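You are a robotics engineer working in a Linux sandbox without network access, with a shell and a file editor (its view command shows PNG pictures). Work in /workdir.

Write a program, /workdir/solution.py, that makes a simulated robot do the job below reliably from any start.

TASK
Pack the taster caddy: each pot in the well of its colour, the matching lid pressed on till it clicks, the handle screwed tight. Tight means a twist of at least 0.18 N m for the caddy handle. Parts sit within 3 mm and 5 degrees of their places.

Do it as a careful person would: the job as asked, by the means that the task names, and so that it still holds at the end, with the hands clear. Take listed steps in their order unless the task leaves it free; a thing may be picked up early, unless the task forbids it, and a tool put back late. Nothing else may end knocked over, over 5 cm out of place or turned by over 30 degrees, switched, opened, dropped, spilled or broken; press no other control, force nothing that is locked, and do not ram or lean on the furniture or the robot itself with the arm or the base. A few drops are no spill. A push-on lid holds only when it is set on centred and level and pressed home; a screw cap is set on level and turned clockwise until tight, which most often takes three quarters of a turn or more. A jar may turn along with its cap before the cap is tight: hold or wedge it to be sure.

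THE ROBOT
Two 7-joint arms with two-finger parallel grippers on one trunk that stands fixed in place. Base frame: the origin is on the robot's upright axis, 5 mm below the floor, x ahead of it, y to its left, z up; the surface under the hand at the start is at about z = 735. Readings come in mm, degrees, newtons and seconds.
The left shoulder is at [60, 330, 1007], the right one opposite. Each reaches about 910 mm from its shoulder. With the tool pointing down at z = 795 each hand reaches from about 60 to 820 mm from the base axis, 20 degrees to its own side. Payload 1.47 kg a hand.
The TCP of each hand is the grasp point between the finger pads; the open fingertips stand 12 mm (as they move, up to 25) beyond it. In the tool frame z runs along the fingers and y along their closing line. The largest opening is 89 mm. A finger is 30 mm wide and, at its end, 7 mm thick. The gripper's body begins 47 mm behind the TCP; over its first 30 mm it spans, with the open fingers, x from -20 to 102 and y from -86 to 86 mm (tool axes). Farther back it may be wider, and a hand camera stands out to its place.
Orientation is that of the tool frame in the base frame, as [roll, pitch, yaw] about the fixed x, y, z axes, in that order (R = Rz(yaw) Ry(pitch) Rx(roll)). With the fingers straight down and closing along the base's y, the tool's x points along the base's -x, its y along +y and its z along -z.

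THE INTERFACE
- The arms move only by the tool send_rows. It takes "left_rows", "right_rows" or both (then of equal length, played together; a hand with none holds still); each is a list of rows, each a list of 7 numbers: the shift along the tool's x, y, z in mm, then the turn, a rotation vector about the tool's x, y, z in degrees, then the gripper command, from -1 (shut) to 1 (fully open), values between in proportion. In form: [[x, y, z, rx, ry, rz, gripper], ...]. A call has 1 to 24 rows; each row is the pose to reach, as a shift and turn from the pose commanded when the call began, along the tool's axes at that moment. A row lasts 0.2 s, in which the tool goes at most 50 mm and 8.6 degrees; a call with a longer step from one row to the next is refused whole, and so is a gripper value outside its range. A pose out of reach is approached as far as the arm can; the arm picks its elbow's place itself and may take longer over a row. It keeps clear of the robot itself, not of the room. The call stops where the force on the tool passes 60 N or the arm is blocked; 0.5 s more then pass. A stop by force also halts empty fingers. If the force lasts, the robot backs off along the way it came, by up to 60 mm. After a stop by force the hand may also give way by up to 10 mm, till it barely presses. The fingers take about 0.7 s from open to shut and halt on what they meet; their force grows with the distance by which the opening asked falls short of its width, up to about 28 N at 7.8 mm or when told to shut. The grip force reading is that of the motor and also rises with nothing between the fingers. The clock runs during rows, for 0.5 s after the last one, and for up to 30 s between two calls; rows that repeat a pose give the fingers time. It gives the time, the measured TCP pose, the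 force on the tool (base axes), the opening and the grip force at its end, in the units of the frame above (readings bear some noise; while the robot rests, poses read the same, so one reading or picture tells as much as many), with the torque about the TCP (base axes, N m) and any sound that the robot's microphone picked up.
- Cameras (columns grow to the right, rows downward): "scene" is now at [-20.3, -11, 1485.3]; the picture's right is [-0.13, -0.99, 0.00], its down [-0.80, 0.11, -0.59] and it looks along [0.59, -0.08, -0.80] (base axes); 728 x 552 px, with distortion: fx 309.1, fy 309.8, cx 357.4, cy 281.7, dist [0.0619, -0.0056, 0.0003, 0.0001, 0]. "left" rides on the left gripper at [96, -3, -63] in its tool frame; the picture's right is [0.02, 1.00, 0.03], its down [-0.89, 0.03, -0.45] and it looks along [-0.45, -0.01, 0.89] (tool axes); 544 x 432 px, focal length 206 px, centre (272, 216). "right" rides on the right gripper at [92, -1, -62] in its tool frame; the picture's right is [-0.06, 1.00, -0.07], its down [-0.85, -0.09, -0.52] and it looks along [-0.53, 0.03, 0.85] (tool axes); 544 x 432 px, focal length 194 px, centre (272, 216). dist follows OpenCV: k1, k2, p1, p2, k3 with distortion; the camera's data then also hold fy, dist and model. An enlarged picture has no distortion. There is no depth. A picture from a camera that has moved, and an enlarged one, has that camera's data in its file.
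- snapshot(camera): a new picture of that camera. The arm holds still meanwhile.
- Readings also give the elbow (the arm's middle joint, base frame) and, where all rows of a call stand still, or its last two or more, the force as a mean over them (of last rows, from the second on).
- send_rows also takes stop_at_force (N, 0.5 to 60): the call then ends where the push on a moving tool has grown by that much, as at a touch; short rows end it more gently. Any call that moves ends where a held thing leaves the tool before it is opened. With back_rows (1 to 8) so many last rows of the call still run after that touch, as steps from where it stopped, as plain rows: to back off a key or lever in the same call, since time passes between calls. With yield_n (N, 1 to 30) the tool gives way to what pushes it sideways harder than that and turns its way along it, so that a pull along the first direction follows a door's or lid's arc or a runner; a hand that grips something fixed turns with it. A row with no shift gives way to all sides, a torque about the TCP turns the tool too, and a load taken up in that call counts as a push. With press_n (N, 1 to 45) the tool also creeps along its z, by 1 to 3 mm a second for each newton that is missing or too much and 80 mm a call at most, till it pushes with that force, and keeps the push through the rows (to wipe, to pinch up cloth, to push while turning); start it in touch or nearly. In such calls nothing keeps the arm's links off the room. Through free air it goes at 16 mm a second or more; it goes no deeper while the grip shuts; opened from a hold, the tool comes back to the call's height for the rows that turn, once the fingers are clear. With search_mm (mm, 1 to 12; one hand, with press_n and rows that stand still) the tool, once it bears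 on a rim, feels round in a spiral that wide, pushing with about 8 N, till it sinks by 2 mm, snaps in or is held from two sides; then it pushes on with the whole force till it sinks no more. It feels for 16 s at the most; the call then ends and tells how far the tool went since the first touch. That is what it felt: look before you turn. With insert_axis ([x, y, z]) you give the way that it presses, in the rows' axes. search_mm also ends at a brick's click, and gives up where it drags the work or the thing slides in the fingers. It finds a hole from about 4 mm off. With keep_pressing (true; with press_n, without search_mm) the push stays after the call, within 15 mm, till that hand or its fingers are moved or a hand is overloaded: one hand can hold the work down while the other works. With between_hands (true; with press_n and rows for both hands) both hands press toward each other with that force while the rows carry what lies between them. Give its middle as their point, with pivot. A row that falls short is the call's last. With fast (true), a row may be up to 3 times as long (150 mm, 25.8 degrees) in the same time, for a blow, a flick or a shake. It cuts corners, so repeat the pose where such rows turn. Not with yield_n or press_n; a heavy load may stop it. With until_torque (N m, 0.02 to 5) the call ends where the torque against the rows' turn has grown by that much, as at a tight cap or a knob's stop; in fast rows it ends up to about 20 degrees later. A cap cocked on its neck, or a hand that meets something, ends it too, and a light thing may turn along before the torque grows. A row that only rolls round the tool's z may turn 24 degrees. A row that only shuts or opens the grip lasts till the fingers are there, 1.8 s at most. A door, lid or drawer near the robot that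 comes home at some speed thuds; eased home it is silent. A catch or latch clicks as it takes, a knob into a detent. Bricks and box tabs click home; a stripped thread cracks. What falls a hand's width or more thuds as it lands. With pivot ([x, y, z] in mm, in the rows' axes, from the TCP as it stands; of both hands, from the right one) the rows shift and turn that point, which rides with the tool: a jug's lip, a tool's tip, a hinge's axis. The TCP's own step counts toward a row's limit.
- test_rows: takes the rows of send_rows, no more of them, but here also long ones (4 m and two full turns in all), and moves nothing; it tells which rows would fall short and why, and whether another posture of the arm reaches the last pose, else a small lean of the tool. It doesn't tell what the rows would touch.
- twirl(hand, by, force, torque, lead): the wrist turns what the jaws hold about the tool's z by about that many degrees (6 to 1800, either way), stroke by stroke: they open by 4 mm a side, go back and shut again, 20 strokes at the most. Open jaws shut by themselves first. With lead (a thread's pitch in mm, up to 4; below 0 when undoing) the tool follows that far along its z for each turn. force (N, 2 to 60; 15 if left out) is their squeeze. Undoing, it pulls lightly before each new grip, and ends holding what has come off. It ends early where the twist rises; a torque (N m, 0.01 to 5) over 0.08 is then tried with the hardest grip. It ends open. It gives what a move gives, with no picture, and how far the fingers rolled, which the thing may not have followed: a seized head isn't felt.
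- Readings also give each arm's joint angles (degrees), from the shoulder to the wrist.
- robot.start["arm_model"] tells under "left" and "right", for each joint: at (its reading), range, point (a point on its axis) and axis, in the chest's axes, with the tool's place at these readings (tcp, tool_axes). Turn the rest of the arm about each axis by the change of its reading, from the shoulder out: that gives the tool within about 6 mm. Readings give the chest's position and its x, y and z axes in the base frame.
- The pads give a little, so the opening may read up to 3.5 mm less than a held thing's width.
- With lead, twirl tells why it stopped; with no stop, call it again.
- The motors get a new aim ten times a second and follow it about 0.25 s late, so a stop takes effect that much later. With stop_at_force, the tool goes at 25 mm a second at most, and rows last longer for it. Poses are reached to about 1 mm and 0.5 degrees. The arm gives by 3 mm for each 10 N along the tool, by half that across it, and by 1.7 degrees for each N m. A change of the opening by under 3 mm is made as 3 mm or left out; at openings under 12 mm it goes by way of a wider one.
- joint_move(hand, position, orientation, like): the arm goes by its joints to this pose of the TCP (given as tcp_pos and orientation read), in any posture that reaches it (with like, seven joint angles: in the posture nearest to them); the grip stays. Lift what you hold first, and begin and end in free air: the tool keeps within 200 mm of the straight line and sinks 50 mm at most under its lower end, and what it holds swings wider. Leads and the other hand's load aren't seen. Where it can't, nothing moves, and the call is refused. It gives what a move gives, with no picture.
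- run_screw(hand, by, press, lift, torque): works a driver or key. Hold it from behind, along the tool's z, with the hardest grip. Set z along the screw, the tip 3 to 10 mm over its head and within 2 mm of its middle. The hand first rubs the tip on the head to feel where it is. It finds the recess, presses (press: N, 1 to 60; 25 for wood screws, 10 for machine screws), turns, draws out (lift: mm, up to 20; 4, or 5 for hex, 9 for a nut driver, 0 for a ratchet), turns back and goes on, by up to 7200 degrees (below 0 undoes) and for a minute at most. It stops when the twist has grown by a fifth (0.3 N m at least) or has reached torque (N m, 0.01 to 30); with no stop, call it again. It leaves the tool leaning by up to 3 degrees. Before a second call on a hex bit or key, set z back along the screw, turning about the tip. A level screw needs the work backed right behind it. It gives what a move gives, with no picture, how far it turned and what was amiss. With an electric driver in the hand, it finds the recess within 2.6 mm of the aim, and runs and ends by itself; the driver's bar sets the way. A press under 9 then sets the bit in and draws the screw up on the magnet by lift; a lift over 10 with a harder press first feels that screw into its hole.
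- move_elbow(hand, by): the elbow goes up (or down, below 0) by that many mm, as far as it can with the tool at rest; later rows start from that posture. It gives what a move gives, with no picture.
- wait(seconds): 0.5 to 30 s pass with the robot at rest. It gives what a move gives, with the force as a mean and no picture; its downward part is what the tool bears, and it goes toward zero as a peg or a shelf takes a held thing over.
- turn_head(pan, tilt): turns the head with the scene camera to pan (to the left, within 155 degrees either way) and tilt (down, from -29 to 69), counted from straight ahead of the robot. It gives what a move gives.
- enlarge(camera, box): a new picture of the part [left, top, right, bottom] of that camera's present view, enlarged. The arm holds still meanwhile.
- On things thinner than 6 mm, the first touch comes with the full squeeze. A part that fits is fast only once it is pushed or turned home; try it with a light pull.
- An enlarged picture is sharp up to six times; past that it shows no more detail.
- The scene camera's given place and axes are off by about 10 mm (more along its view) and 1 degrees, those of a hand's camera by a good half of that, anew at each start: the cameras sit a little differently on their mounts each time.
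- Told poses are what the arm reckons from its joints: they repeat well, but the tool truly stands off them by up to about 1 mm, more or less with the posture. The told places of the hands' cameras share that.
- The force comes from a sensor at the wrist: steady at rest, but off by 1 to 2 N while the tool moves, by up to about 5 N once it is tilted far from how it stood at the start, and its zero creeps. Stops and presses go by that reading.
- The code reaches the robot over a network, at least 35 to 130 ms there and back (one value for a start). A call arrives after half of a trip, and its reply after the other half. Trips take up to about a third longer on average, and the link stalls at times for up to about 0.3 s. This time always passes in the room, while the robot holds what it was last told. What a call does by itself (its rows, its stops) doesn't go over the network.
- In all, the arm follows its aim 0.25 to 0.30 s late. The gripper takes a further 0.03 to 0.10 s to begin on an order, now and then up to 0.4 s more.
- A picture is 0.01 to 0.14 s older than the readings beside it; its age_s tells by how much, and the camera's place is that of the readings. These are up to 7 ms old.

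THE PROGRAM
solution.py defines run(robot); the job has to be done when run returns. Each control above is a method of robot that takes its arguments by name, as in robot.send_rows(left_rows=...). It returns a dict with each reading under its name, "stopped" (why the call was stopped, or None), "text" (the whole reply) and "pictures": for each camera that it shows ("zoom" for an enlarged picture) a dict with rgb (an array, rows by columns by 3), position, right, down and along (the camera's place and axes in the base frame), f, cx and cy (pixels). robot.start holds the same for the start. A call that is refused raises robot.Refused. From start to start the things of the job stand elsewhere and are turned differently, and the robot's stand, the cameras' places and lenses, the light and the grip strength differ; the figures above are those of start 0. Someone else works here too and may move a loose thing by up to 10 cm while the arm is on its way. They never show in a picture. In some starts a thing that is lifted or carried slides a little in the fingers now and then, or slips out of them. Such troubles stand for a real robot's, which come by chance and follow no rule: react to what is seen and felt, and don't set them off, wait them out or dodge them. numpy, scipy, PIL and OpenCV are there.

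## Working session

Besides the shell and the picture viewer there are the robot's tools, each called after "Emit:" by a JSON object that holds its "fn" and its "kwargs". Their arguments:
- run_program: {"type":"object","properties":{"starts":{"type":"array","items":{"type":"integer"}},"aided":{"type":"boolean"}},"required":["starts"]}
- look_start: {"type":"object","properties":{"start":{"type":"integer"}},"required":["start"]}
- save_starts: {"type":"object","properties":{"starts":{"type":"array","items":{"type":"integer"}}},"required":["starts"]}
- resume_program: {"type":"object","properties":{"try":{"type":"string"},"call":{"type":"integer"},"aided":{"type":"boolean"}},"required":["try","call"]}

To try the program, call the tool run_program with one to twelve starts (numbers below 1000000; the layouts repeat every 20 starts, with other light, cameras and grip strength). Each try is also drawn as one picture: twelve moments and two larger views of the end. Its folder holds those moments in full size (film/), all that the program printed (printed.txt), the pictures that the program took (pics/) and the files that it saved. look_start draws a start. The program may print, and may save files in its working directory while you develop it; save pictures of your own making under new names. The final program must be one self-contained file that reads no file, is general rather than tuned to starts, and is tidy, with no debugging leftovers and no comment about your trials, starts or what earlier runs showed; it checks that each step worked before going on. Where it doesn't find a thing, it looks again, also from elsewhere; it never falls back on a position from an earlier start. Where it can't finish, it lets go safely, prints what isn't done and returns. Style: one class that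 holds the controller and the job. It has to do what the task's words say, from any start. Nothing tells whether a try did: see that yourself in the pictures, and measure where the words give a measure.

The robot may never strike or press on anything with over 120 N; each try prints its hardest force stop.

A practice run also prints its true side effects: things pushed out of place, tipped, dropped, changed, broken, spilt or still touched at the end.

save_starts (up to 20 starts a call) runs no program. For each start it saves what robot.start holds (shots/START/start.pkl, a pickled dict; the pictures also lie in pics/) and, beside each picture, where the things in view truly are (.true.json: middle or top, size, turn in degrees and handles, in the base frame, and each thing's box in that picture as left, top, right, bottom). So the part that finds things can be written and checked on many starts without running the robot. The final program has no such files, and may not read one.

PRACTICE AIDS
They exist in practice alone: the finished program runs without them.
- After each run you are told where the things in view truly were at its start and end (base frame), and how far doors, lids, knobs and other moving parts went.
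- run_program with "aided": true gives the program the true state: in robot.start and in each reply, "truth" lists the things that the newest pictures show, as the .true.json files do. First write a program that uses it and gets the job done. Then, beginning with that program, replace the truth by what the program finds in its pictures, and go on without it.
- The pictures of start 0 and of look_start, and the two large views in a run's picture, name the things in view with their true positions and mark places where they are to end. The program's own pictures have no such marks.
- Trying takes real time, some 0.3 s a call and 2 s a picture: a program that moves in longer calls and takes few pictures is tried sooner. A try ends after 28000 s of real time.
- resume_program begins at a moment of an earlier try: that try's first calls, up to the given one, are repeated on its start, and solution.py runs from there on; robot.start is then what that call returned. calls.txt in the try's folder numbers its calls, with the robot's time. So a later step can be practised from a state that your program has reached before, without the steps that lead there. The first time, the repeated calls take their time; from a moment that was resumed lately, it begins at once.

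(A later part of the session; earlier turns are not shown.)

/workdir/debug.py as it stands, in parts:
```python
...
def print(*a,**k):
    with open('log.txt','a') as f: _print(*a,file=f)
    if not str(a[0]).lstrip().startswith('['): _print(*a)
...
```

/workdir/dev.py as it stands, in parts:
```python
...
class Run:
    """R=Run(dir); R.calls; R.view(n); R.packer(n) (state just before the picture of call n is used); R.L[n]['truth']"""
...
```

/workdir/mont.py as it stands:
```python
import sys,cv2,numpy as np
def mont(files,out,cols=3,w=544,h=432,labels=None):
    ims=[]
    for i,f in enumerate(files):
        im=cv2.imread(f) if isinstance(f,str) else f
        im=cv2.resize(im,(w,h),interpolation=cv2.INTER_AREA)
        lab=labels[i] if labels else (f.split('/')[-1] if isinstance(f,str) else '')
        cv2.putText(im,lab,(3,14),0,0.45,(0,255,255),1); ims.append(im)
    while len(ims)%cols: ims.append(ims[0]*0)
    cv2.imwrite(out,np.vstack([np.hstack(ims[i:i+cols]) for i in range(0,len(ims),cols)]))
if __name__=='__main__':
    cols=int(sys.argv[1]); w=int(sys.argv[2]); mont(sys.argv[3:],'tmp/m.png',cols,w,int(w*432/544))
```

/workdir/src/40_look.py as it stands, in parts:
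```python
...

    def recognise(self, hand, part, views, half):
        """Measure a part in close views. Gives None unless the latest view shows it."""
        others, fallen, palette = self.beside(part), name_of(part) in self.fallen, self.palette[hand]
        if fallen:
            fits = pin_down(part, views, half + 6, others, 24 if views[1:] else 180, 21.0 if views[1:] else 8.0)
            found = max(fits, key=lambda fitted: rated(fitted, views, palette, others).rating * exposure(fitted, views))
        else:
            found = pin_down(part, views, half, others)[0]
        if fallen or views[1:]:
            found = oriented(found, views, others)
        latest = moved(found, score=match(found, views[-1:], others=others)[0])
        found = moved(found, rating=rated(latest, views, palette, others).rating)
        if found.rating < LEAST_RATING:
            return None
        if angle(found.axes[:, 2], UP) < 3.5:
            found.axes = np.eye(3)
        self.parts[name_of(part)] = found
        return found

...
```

Emit:
{"fn": "run_program", "kwargs": {"starts": [8,9,12,13,14,19], "aided": true}}

```text
start 8: the program ran to its end; ended at 336 s after 103 calls; force stops 0; side effects: none; picture: runs/025_start8/film.png
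truly, at the start (base frame, mm): taster caddy middle [578.0, 66.0, 741.0], turned 107.0 degrees; red cracker pot middle [534.0, -259.0, 758.0], turned -79.0 degrees; green cracker pot middle [510.0, 316.0, 758.0], turned -173.0 degrees; orange cracker pot middle [421.0, -258.0, 758.0], turned 142.0 degrees; cream cracker pot middle [363.0, 373.0, 758.0], turned 110.0 degrees; red pot lid middle [590.0, -182.0, 735.0], turned -61.0 degrees; green pot lid middle [452.0, -156.0, 735.0], turned -159.0 degrees; orange pot lid middle [645.0, 243.0, 727.0], turned 52.0 degrees; cream pot lid middle [327.0, 299.0, 735.0], turned -154.0 degrees; caddy handle middle [414.0, -98.0, 742.0], turned 174.0 degrees; caddy parts board middle [473.0, 328.0, 725.0], turned -99.0 degrees; caddy parts board middle [536.0, -192.0, 725.0], turned -88.0 degrees
truly, at the end (base frame, mm): taster caddy middle [578.0, 66.0, 741.0], turned 107.0 degrees; red cracker pot middle [534.0, -259.0, 758.0], turned -79.0 degrees; green cracker pot middle [510.0, 316.0, 758.0], turned -173.0 degrees; orange cracker pot middle [629.0, -5.0, 776.0], turned 153.0 degrees; cream cracker pot middle [363.0, 373.0, 758.0], turned 110.0 degrees; red pot lid middle [590.0, -182.0, 735.0], turned -61.0 degrees; green pot lid middle [452.0, -156.0, 735.0], turned -159.0 degrees; orange pot lid middle [645.0, 243.0, 727.0], turned 52.0 degrees; cream pot lid middle [327.0, 299.0, 735.0], turned -154.0 degrees; caddy handle middle [414.0, -98.0, 742.0], turned 173.0 degrees; brown mailer front wall middle [446.0, -648.0, 722.0], turned to 0.0 degrees (shut 90.0, open 0.0); brown mailer left front ear middle [413.0, -530.0, 722.0], turned to -0.0 degrees (shut 90.0, open 0.0); brown mailer right front ear middle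 [482.0, -764.0, 722.0], turned to -0.0 degrees (shut 90.0, open 0.0); brown mailer middle [530.0, -623.0, 722.0], turned -74.0 degrees; brown mailer left outer wall middle [495.0, -503.0, 722.0], turned to 0.0 degrees (shut 90.0, open 0.0); brown mailer right outer wall middle [566.0, -742.0, 722.0], turned to 0.0 degrees (shut 90.0, open 0.0)
truly, parts that move: brown mailer front wall turns from 90 (shut) to 0 (open) degrees: 0 at the start, 0 to 0 on the way, 0 at the end; brown mailer left front ear turns from 90 (shut) to 0 (open) degrees: -0 at the start, -0 to -0 on the way, -0 at the end; brown mailer right front ear turns from 90 (shut) to 0 (open) degrees: -0 at the start, -0 to -0 on the way, -0 at the end; brown mailer left outer wall turns from 90 (shut) to 0 (open) degrees: 0 at the start, 0 to 0 on the way, 0 at the end; brown mailer right outer wall turns from 90 (shut) to 0 (open) degrees: 0 at the start, 0 to 0 on the way, 0 at the end; brown mailer left inner wall turns from 90 (shut) to 0 (open) degrees: 0 at the start, 0 to 0 on the way, 0 at the end; brown mailer left wall top turns from 90 (shut) to 0 (open) degrees: 0 at the start, 0 to 0 on the way, 0 at the end; brown mailer left back ear turns from 90 (shut) to 0 (open) degrees: 0 at the start, 0 to 0 on the way, 0 at the end
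Looking again: the orange pot slipped out of the fingers.
Looking again: the orange pot is out of reach.
Looking again: the orange pot is out of reach.
Looking again: the fingers can't get at the orange pot.
Looking again: the fingers can't get at the orange pot.
Looking again: the fingers can't get at the orange pot.
Looking again: the fingers can't get at the orange pot.
Looking again: the fingers can't get at the orange pot.
Not done: green pot, red pot, orange pot, cream pot, green lid, red lid, orange lid, cream lid, handle.
cpu 211

start 9: the program ran to its end; ended at 602 s after 229 calls; force stops 0; side effects: none; picture: runs/025_start9/film.png
truly, at the start (base frame, mm): taster caddy middle [536.0, -55.0, 750.0], turned -57.0 degrees; red cracker pot middle [646.0, 221.0, 766.0], turned -93.0 degrees; green cracker pot middle [444.0, 250.0, 766.0], turned -138.0 degrees; orange cracker pot middle [551.0, -239.0, 766.0], turned -99.0 degrees; cream cracker pot middle [682.0, -351.0, 766.0], turned 179.0 degrees; red pot lid middle [490.0, -259.0, 745.0], turned 88.0 degrees; green pot lid middle [411.0, -216.0, 742.0], turned 10.0 degrees; orange pot lid middle [565.0, -359.0, 745.0], turned -91.0 degrees; cream pot lid middle [609.0, 138.0, 745.0], turned -85.0 degrees; caddy handle middle [622.0, -237.0, 750.0], turned 170.0 degrees; caddy parts board middle [552.0, -312.0, 736.0], turned 92.0 degrees; caddy parts board middle [581.0, 184.0, 736.0], turned 91.0 degrees
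truly, at the end (base frame, mm): taster caddy middle [523.0, -41.0, 750.0], turned -57.0 degrees; red cracker pot middle [646.0, 221.0, 766.0], turned -93.0 degrees; green cracker pot middle [584.0, -57.0, 772.0], turned -171.0 degrees; orange cracker pot middle [462.0, -28.0, 767.0], turned -94.0 degrees; cream cracker pot middle [682.0, -351.0, 766.0], turned 179.0 degrees; red pot lid middle [490.0, -259.0, 745.0], turned 88.0 degrees; green pot lid middle [411.0, -216.0, 742.0], turned 10.0 degrees; orange pot lid middle [565.0, -359.0, 745.0], turned -91.0 degrees; cream pot lid middle [609.0, 138.0, 745.0], turned -85.0 degrees; caddy handle middle [622.0, -237.0, 750.0], turned 170.0 degrees; brown mailer left front ear middle [391.0, -739.0, 733.0], turned to -0.0 degrees (shut 90.0, open 0.0); brown mailer left inner wall middle [426.0, -638.0, 733.0], turned to 0.0 degrees (shut 90.0, open 0.0); brown mailer left wall top middle [443.0, -662.0, 733.0], turned to 0.0 degrees (shut 90.0, open 0.0); brown mailer left outer wall middle [460.0, -686.0, 733.0], turned to 0.0 degrees (shut 90.0, open 0.0); brown mailer front wall middle [461.0, -839.0, 733.0], turned to 0.0 degrees (shut 90.0, open 0.0); brown mailer left back ear middle [533.0, -639.0, 733.0], turned to 0.0 degrees (shut 90.0, open 0.0)
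truly, parts that move: brown mailer left front ear turns from 90 (shut) to 0 (open) degrees: -0 at the start, -0 to -0 on the way, -0 at the end; brown mailer left inner wall turns from 90 (shut) to 0 (open) degrees: 0 at the start, 0 to 0 on the way, 0 at the end; brown mailer left wall top turns from 90 (shut) to 0 (open) degrees: 0 at the start, 0 to 0 on the way, 0 at the end; brown mailer left outer wall turns from 90 (shut) to 0 (open) degrees: 0 at the start, 0 to 0 on the way, 0 at the end; brown mailer front wall turns from 90 (shut) to 0 (open) degrees: 0 at the start, 0 to 0 on the way, 0 at the end; brown mailer left back ear turns from 90 (shut) to 0 (open) degrees: 0 at the start, 0 to 0 on the way, 0 at the end; brown mailer left lid wing turns from 90 (shut) to 0 (open) degrees: 0 at the start, 0 to 0 on the way, 0 at the end
Looking again: the orange pot slipped out of the fingers.
Looking again: the green pot slipped out of the fingers.
Looking again: the fingers can't get at the green pot.
Looking again: the fingers can't get at the green pot.
Looking again: the fingers can't get at the green pot.
Looking again: the fingers can't get at the green pot.
Looking again: the green pot isn't where it was seen.
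Looking again: the fingers can't get at the green pot.
Not done: green pot, red pot, cream pot, green lid, red lid, orange lid, cream lid, handle.
cpu 294

start 12: the program ran to its end; ended at 443 s after 157 calls; force stops 0; side effects: none; picture: runs/025_start12/film.png
truly, at the start (base frame, mm): taster caddy middle [642.0, -111.0, 740.0], turned -84.0 degrees; red cracker pot middle [684.0, -368.0, 755.0], turned -64.0 degrees; green cracker pot middle [729.0, 173.0, 747.0], turned -19.0 degrees; orange cracker pot middle [451.0, -317.0, 755.0], turned 162.0 degrees; cream cracker pot middle [667.0, 11.0, 751.0], turned 88.0 degrees; red pot lid middle [602.0, 164.0, 735.0], turned 155.0 degrees; green pot lid middle [504.0, -309.0, 735.0], turned -168.0 degrees; orange pot lid middle [454.0, -419.0, 735.0], turned -142.0 degrees; cream pot lid middle [467.0, 17.0, 735.0], turned 65.0 degrees; caddy handle middle [682.0, -266.0, 740.0], turned -25.0 degrees; caddy parts board middle [565.0, -346.0, 725.0], turned -87.0 degrees; caddy parts board middle [561.0, 106.0, 725.0], turned -76.0 degrees; caddy leaflet middle [889.0, -229.0, 854.0], turned -102.0 degrees
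truly, at the end (base frame, mm): taster caddy middle [641.0, -111.0, 740.0], turned -84.0 degrees; red cracker pot middle [691.0, -149.0, 761.0], turned -19.0 degrees; green cracker pot middle [729.0, 173.0, 747.0], turned -19.0 degrees; orange cracker pot middle [451.0, -317.0, 755.0], turned 162.0 degrees; cream cracker pot middle [494.0, -170.0, 745.0], turned 95.0 degrees; red pot lid middle [602.0, 164.0, 735.0], turned 155.0 degrees; green pot lid middle [504.0, -309.0, 735.0], turned -168.0 degrees; orange pot lid middle [454.0, -419.0, 735.0], turned -142.0 degrees; cream pot lid middle [467.0, 17.0, 735.0], turned 65.0 degrees; caddy handle middle [682.0, -266.0, 740.0], turned -27.0 degrees; brown mailer front wall middle [388.0, -841.0, 722.0], turned to 0.0 degrees (shut 90.0, open 0.0); brown mailer left front ear middle [458.0, -741.0, 722.0], turned to -0.0 degrees (shut 90.0, open 0.0); brown mailer right front ear middle [319.0, -942.0, 722.0], turned to -0.0 degrees (shut 90.0, open 0.0); brown mailer middle [460.0, -891.0, 722.0], turned -125.0 degrees; brown mailer left outer wall middle [531.0, -788.0, 722.0], turned to 0.0 degrees (shut 90.0, open 0.0); brown mailer left wall top middle [548.0, -764.0, 722.0], turned to 0.0 degrees (shut 90.0, open 0.0)
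truly, parts that move: brown mailer front wall turns from 90 (shut) to 0 (open) degrees: 0 at the start, 0 to 0 on the way, 0 at the end; brown mailer left front ear turns from 90 (shut) to 0 (open) degrees: -0 at the start, -0 to -0 on the way, -0 at the end; brown mailer right front ear turns from 90 (shut) to 0 (open) degrees: -0 at the start, -0 to -0 on the way, -0 at the end; brown mailer left outer wall turns from 90 (shut) to 0 (open) degrees: 0 at the start, 0 to 0 on the way, 0 at the end; brown mailer left wall top turns from 90 (shut) to 0 (open) degrees: 0 at the start, 0 to 0 on the way, 0 at the end; brown mailer left inner wall turns from 90 (shut) to 0 (open) degrees: 0 at the start, 0 to 0 on the way, 0 at the end
Looking again: the cream pot doesn't stand in its well.
Looking again: the cream pot slipped out of the fingers.
Looking again: the red pot slipped out of the fingers.
Looking again: the red pot isn't where it was seen.
Looking again: the red pot isn't where it was seen.
Looking again: the red pot isn't where it was seen.
Looking again: the red pot isn't where it was seen.
Looking again: the red pot isn't where it was seen.
Not done: green pot, red pot, orange pot, cream pot, green lid, red lid, orange lid, cream lid, handle.
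cpu 258

start 13: the program ran to its end; ended at 678 s after 245 calls; force stops 0; side effects: none; picture: runs/025_start13/film.png
truly, at the start (base frame, mm): taster caddy middle [407.0, 28.0, 740.0], turned -96.0 degrees; red cracker pot middle [501.0, 309.0, 755.0], turned -144.0 degrees; green cracker pot middle [338.0, -216.0, 755.0], turned 101.0 degrees; orange cracker pot middle [527.0, -307.0, 755.0], turned 38.0 degrees; cream cracker pot middle [576.0, 123.0, 748.0], turned 173.0 degrees; red pot lid middle [376.0, 279.0, 734.0], turned -37.0 degrees; green pot lid middle [594.0, 244.0, 734.0], turned 83.0 degrees; orange pot lid middle [531.0, -175.0, 734.0], turned 158.0 degrees; cream pot lid middle [302.0, -336.0, 734.0], turned 144.0 degrees; caddy handle middle [421.0, -281.0, 744.0], turned 103.0 degrees; caddy parts board middle [415.0, -246.0, 724.0], turned -89.0 degrees; caddy parts board middle [465.0, 252.0, 724.0], turned -84.0 degrees; caddy leaflet middle [787.0, 105.0, 853.0], turned -83.0 degrees
truly, at the end (base frame, mm): taster caddy middle [400.0, 14.0, 740.0], turned -97.0 degrees; red cracker pot middle [501.0, 309.0, 755.0], turned -144.0 degrees; green cracker pot middle [338.0, -216.0, 755.0], turned 101.0 degrees; orange cracker pot middle [527.0, -307.0, 755.0], turned 38.0 degrees; cream cracker pot middle [348.0, -29.0, 762.0], turned 78.0 degrees; red pot lid middle [376.0, 279.0, 734.0], turned -37.0 degrees; green pot lid middle [594.0, 244.0, 734.0], turned 83.0 degrees; orange pot lid middle [531.0, -175.0, 734.0], turned 158.0 degrees; cream pot lid middle [302.0, -336.0, 734.0], turned 144.0 degrees; caddy handle middle [421.0, -281.0, 744.0], turned 103.0 degrees; brown mailer left front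 ear middle [216.0, -712.0, 722.0], turned to -0.0 degrees (shut 90.0, open 0.0); brown mailer left outer wall middle [274.0, -648.0, 722.0], turned to 0.0 degrees (shut 90.0, open 0.0); brown mailer left wall top middle [253.0, -627.0, 722.0], turned to 0.0 degrees (shut 90.0, open 0.0); brown mailer left inner wall middle [232.0, -606.0, 722.0], turned to 0.0 degrees (shut 90.0, open 0.0); brown mailer front wall middle [302.0, -798.0, 722.0], turned to 0.0 degrees (shut 90.0, open 0.0); brown mailer middle [363.0, -735.0, 722.0], turned -44.0 degrees
truly, parts that move: brown mailer left front ear turns from 90 (shut) to 0 (open) degrees: -0 at the start, -0 to -0 on the way, -0 at the end; brown mailer left outer wall turns from 90 (shut) to 0 (open) degrees: 0 at the start, 0 to 0 on the way, 0 at the end; brown mailer left wall top turns from 90 (shut) to 0 (open) degrees: 0 at the start, 0 to 0 on the way, 0 at the end; brown mailer left inner wall turns from 90 (shut) to 0 (open) degrees: 0 at the start, 0 to 0 on the way, 0 at the end; brown mailer front wall turns from 90 (shut) to 0 (open) degrees: 0 at the start, 0 to 0 on the way, 0 at the end; brown mailer left back ear turns from 90 (shut) to 0 (open) degrees: 0 at the start, 0 to 0 on the way, 0 at the end; brown mailer left lid wing turns from 90 (shut) to 0 (open) degrees: 0 at the start, 0 to 0 on the way, 0 at the end; brown mailer tuck flap turns from 90 (shut) to 0 (open) degrees: -0 at the start, -0 to -0 on the way, -0 at the end
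Looking again: the cream pot slipped out of the fingers.
Looking again: the fingers can't get at the cream pot.
Looking again: the fingers can't get at the cream pot.
Looking again: the cream pot isn't where it was seen.
Looking again: the cream pot isn't where it was seen.
Looking again: the cream pot isn't where it was seen.
Looking again: the cream pot slipped out of the fingers.
Looking again: the cream pot isn't where it was seen.
Looking again: the cream pot isn't where it was seen.
Not done: green pot, red pot, orange pot, cream pot, green lid, red lid, orange lid, cream lid, handle.
cpu 337

start 14: the program ran to its end; ended at 395 s after 183 calls; force stops 0; side effects: none; picture: runs/025_start14/film.png
truly, at the start (base frame, mm): taster caddy middle [698.0, -51.0, 743.0], turned 67.0 degrees; red cracker pot middle [555.0, -338.0, 759.0], turned -177.0 degrees; green cracker pot middle [710.0, 281.0, 759.0], turned -102.0 degrees; orange cracker pot middle [723.0, 132.0, 759.0], turned -85.0 degrees; cream cracker pot middle [517.0, -147.0, 759.0], turned -81.0 degrees; red pot lid middle [529.0, 161.0, 735.0], turned 111.0 degrees; green pot lid middle [598.0, 138.0, 735.0], turned -96.0 degrees; orange pot lid middle [709.0, -310.0, 735.0], turned -112.0 degrees; cream pot lid middle [632.0, -372.0, 735.0], turned 116.0 degrees; caddy handle middle [577.0, -211.0, 746.0], turned -152.0 degrees; caddy parts board middle [644.0, 210.0, 725.0], turned -108.0 degrees; caddy parts board middle [582.0, -271.0, 725.0], turned -118.0 degrees
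truly, at the end (base frame, mm): taster caddy middle [684.0, -52.0, 743.0], turned 67.0 degrees; red cracker pot middle [615.0, -80.0, 762.0], turned -153.0 degrees; green cracker pot middle [660.0, 37.0, 780.0], turned -116.0 degrees; orange cracker pot middle [723.0, 132.0, 759.0], turned -85.0 degrees; cream cracker pot middle [752.0, -24.0, 762.0], turned -141.0 degrees; red pot lid middle [529.0, 161.0, 735.0], turned 111.0 degrees; green pot lid middle [598.0, 138.0, 735.0], turned -96.0 degrees; orange pot lid middle [709.0, -310.0, 735.0], turned -112.0 degrees; cream pot lid middle [632.0, -372.0, 735.0], turned 116.0 degrees; caddy handle middle [578.0, -213.0, 747.0], turned -73.0 degrees; brown mailer front wall middle [289.0, -666.0, 723.0], turned to 0.0 degrees (shut 90.0, open 0.0); brown mailer right front ear middle [282.0, -788.0, 723.0], turned to -0.0 degrees (shut 90.0, open 0.0); brown mailer middle [376.0, -671.0, 723.0], turned -93.0 degrees; brown mailer left front ear middle [297.0, -544.0, 723.0], turned to -0.0 degrees (shut 90.0, open 0.0); brown mailer right outer wall middle [369.0, -796.0, 723.0], turned to 0.0 degrees (shut 90.0, open 0.0); brown mailer right wall top middle [367.0, -826.0, 723.0], turned to 0.0 degrees (shut 90.0, open 0.0)
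truly, parts that move: brown mailer front wall turns from 90 (shut) to 0 (open) degrees: 0 at the start, 0 to 0 on the way, 0 at the end; brown mailer right front ear turns from 90 (shut) to 0 (open) degrees: -0 at the start, -0 to -0 on the way, -0 at the end; brown mailer left front ear turns from 90 (shut) to 0 (open) degrees: -0 at the start, -0 to -0 on the way, -0 at the end; brown mailer right outer wall turns from 90 (shut) to 0 (open) degrees: 0 at the start, 0 to 0 on the way, 0 at the end; brown mailer right wall top turns from 90 (shut) to 0 (open) degrees: 0 at the start, 0 to 0 on the way, 0 at the end; brown mailer left inner wall turns from 90 (shut) to 0 (open) degrees: 0 at the start, 0 to 0 on the way, 0 at the end; brown mailer left wall top turns from 90 (shut) to 0 (open) degrees: 0 at the start, 0 to 0 on the way, 0 at the end; brown mailer left back ear turns from 90 (shut) to 0 (open) degrees: 0 at the start, 0 to 0 on the way, 0 at the end
Looking again: the cream pot slipped out of the fingers.
Looking again: the green pot slipped out of the fingers.
Looking again: the fingers can't get at the green pot.
Looking again: the fingers can't get at the green pot.
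Looking again: the fingers can't get at the green pot.
Looking again: the fingers can't get at the green pot.
Looking again: the fingers can't get at the green pot.
Not done: green pot, orange pot, green lid, red lid, orange lid, cream lid, handle.
cpu 178

start 19: the program ran to its end; ended at 629 s after 255 calls; force stops 0; side effects: none; picture: runs/025_start19/film.png
truly, at the start (base frame, mm): taster caddy middle [695.0, 27.0, 748.0], turned -83.0 degrees; red cracker pot middle [491.0, -149.0, 759.0], turned -7.0 degrees; green cracker pot middle [787.0, 333.0, 756.0], turned 8.0 degrees; orange cracker pot middle [804.0, -192.0, 760.0], turned -13.0 degrees; cream cracker pot middle [762.0, 186.0, 759.0], turned -108.0 degrees; red pot lid middle [480.0, 196.0, 741.0], turned 87.0 degrees; green pot lid middle [578.0, -140.0, 741.0], turned -125.0 degrees; orange pot lid middle [660.0, 313.0, 741.0], turned -31.0 degrees; cream pot lid middle [538.0, -293.0, 741.0], turned 163.0 degrees; caddy handle middle [730.0, -255.0, 751.0], turned -130.0 degrees; caddy parts board middle [601.0, 253.0, 731.0], turned -86.0 degrees; caddy parts board middle [652.0, -225.0, 731.0], turned -88.0 degrees
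truly, at the end (base frame, mm): taster caddy middle [682.0, 41.0, 748.0], turned -81.0 degrees; red cracker pot middle [721.0, 95.0, 766.0], turned 28.0 degrees; green cracker pot middle [842.0, 189.0, 753.0], turned -82.0 degrees; orange cracker pot middle [627.0, 81.0, 766.0], turned -37.0 degrees; cream cracker pot middle [641.0, -14.0, 766.0], turned -147.0 degrees; red pot lid middle [480.0, 196.0, 741.0], turned 87.0 degrees; green pot lid middle [578.0, -140.0, 741.0], turned -125.0 degrees; orange pot lid middle [660.0, 313.0, 741.0], turned -31.0 degrees; cream pot lid middle [538.0, -293.0, 741.0], turned 163.0 degrees; caddy handle middle [730.0, -255.0, 751.0], turned -130.0 degrees; brown mailer left front ear middle [498.0, -640.0, 729.0], turned to -0.0 degrees (shut 90.0, open 0.0); brown mailer left inner wall middle [526.0, -537.0, 729.0], turned to 0.0 degrees (shut 90.0, open 0.0); brown mailer left wall top middle [545.0, -560.0, 729.0], turned to 0.0 degrees (shut 90.0, open 0.0); brown mailer front wall middle [575.0, -735.0, 729.0], turned to 0.0 degrees (shut 90.0, open 0.0); brown mailer left outer wall middle [564.0, -583.0, 729.0], turned to 0.0 degrees (shut 90.0, open 0.0)
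truly, parts that move: brown mailer left front ear turns from 90 (shut) to 0 (open) degrees: -0 at the start, -0 to -0 on the way, -0 at the end; brown mailer left inner wall turns from 90 (shut) to 0 (open) degrees: 0 at the start, 0 to 0 on the way, 0 at the end; brown mailer left wall top turns from 90 (shut) to 0 (open) degrees: 0 at the start, 0 to 0 on the way, 0 at the end; brown mailer front wall turns from 90 (shut) to 0 (open) degrees: 0 at the start, 0 to 0 on the way, 0 at the end; brown mailer left outer wall turns from 90 (shut) to 0 (open) degrees: 0 at the start, 0 to 0 on the way, 0 at the end; brown mailer left lid wing turns from 90 (shut) to 0 (open) degrees: 0 at the start, 0 to 0 on the way, 0 at the end; brown mailer left back ear turns from 90 (shut) to 0 (open) degrees: 0 at the start, 0 to 0 on the way, 0 at the end; brown mailer tuck flap turns from 90 (shut) to 0 (open) degrees: -0 at the start, -0 to -0 on the way, -0 at the end
Looking again: the red pot slipped out of the fingers.
Looking again: the cream pot slipped out of the fingers.
Looking again: the green pot slipped out of the fingers.
Looking again: the fingers can't get at the green pot.
Looking again: the fingers can't get at the green pot.
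Looking again: the green pot is out of reach.
Looking again: the green pot is out of reach.
Looking again: the green pot isn't where it was seen.
Looking again: the green pot isn't where it was seen.
Looking again: the green pot isn't where it was seen.
Looking again: the green pot isn't where it was seen.
Looking again: the green pot isn't where it was seen.
Not done: green pot, green lid, red lid, orange lid, cream lid, handle.
cpu 319
```

```bash
cd /workdir; for k in 8 9 12 13 14 19; do echo == $k; grep -E "DROP|recognise.*pot|Looking" runs/025_start$k/log.txt | sed -E "s/ +/ /g; s/Looking again: the//; s/recognise/rec/" | awk '/DROP/{c=0} {c++} c<=7' | tail -8 | cut -c1-125; done
```

```text
== 8
[55] t96 rec: 2 orange pot [ 420.5 -257.8 758.1] tilt 0.0 sc 0.71 r 1.23 ERR [-0.5 0.2 0.1] T0
[60] DROP orange pot row 16/19 at [615.5 1.8 798.4] caddy [577.4 65.1 747.5]
 orange pot slipped out of the fingers.
 orange pot is out of reach.
 orange pot is out of reach.
[74] t198 rec: 1 orange pot [623.4 -2.3 778. ] tilt 160.2 sc 0.65 r 1.13 ERR [-5.6 2.7 2. ] T0
 fingers can't get at the orange pot.
[81] t232 rec: 1 orange pot [623.2 -2.3 778.3] tilt 160.2 sc 0.66 r 1.14 ERR [-5.8 2.7 2.3] T0
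== 9
[108] t184 rec: 2 green pot [443.3 250.1 766.1] tilt 0.0 sc 0.57 r 0.99 ERR [-0.7 0.1 0.1] T0
[113] DROP green pot row 16/17 at [584.7 -54.8 801.3] caddy [522.9 -41.2 756.5]
 green pot slipped out of the fingers.
[133] t271 rec: 1 green pot [593.2 -47.6 770.8] tilt 164.9 sc 0.47 r 0.81 ERR [ 9.2 9.4 -1.2] T68
 fingers can't get at the green pot.
[151] t340 rec: 1 green pot [597.9 -47.1 788.6] tilt 159.9 sc 0.66 r 1.13 ERR [13.9 9.9 16.6] T68
 fingers can't get at the green pot.
[169] t406 rec: 1 green pot [585.6 -63.6 782.8] tilt 146.1 sc 0.48 r 0.72 ERR [ 1.6 -6.6 10.8] T68
== 12
 cream pot slipped out of the fingers.
[109] DROP red pot row 11/16 at [ 681.7 -137.9 791.6] caddy [ 640.6 -111. 745.9]
 red pot slipped out of the fingers.
[117] t268 rec: 1 NONE red pot
 red pot isn't where it was seen.
[127] t314 rec: 1 red pot [681.4 -61.7 761.1] tilt 26.7 sc 0.48 r 0.81 ERR [-9.6 87.3 0.1] T69
[131] t320 rec: 2 NONE red pot
 red pot isn't where it was seen.
== 13
[86] t154 rec: 2 cream pot [576.5 123.1 748.2] tilt 0.0 sc 0.54 r 0.93 ERR [0.5 0.1 0.2] T0
[91] DROP cream pot row 13/17 at [392.5 15.8 807.6] caddy [407.1 27.2 746.1]
 cream pot slipped out of the fingers.
[114] t228 rec: 1 cream pot [346.7 -31.6 757.8] tilt 161.5 sc 0.52 r 0.89 ERR [-0.3 -3.6 -4.2] T110
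 fingers can't get at the cream pot.
[124] t272 rec: 1 cream pot [345.8 -32. 760.1] tilt 157.3 sc 0.53 r 0.92 ERR [-1.2 -4. -1.9] T110
 fingers can't get at the cream pot.
[139] t334 rec: 1 cream pot [349.6 -35.3 768.7] tilt 161.0 sc 0.42 r 0.72 ERR [ 2.6 -7.3 6.7] T110
== 14
[114] t184 rec: 2 red pot [ 554.6 -338. 759.6] tilt 0.0 sc 0.69 r 1.17 ERR [-0.4 -0. 0.6] T0
[146] DROP green pot row 14/16 at [653.6 34.1 802.6] caddy [683.8 -51.8 749.6]
 green pot slipped out of the fingers.
[154] t268 rec: 1 green pot [658.2 2.3 783.5] tilt 165.6 sc 0.58 r 1.00 ERR [ -1.8 -34.7 3.5] T0
 fingers can't get at the green pot.
[161] t300 rec: 1 green pot [658.9 2.8 782.8] tilt 163.5 sc 0.59 r 1.02 ERR [ -1.1 -34.2 2.8] T0
 fingers can't get at the green pot.
[168] t331 rec: 1 green pot [658.4 2.1 783.1] tilt 165.8 sc 0.59 r 1.02 ERR [ -1.6 -34.9 3.1] T0
== 19
[152] t269 rec: 2 green pot [785.8 332.9 755.9] tilt 0.0 sc 0.59 r 1.07 ERR [-1.2 -0.1 -0.1] T0
[158] DROP green pot row 10/17 at [753.3 118.4 843.6] caddy [680.8 41.4 753.5]
 green pot slipped out of the fingers.
[165] t311 rec: 1 orange pot [ 803.4 -191.4 761.1] tilt 10.9 sc 0.67 r 1.15 ERR [-0.6 0.6 1.1] T11
[169] t315 rec: 2 orange pot [ 803.3 -191.3 760.6] tilt 11.0 sc 0.64 r 1.02 ERR [-0.7 0.7 0.6] T11
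[187] t342 rec: 1 orange pot [626.7 81. 767.1] tilt 0.0 sc 0.73 r 1.26 ERR [-0.3 0. 1.1] T0
[191] t354 rec: 1 green pot [840.3 188.2 754.1] tilt 91.6 sc 0.53 r 0.91 ERR [-1.7 -0.8 1.1] T90
 fingers can't get at the green pot.
```

```bash
cd /workdir; python3 - <<'E'
from dev import *
import os
fs=[]
for k,n in ((8,74),(9,133),(12,117),(13,114),(14,154),(19,191)):
    R=Run(f'025_start{k}'); fs.append(R.files[n]); print(k,[(c,tuple(R.L[c]['view'].eye.round().astype(int).tolist())) for c in R.calls if c>n-22 and R.L[c]['view'].eye[2]<1300][:9])
os.system("python3 mont.py 3 480 "+' '.join(fs))
E
```

```text
8 [(55, (368, -338, 895)), (74, (689, -63, 962)), (81, (689, -63, 962)), (88, (680, -16, 1004)), (95, (684, 66, 951)), (102, (684, 66, 951))]
9 [(121, (664, 189, 1053)), (125, (666, -287, 1048)), (129, (588, -94, 1053)), (133, (640, 4, 933)), (140, (664, 190, 1053)), (144, (667, -286, 1048)), (148, (587, -94, 1053)), (151, (668, -29, 960)), (158, (664, 188, 1053))]
12 [(99, (770, -407, 931)), (103, (737, -438, 887)), (117, (642, -144, 992)), (124, (783, 107, 1047)), (127, (682, -119, 954)), (131, (699, -138, 925)), (138, (662, -132, 992)), (145, (703, -68, 967)), (149, (682, -247, 881))]
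13 [(99, (556, 264, 1058)), (102, (481, -34, 901)), (111, (473, -48, 902)), (114, (316, -116, 944)), (121, (549, 247, 1058)), (124, (301, -125, 943)), (131, (549, 247, 1058)), (135, (543, -217, 1038)), (139, (355, -128, 957))]
14 [(133, (681, -137, 900)), (137, (729, 187, 943)), (141, (718, 188, 896)), (154, (650, -59, 974)), (161, (651, -60, 973)), (168, (651, -60, 973)), (175, (652, -59, 974)), (182, (652, -60, 974))]
19 [(177, (663, 72, 919)), (187, (663, 72, 927)), (191, (773, 100, 935)), (198, (776, 100, 934)), (211, (837, 117, 963)), (218, (833, 113, 962)), (225, (394, 320, 948)), (232, (394, 321, 947)), (239, (802, 291, 1068))]
```

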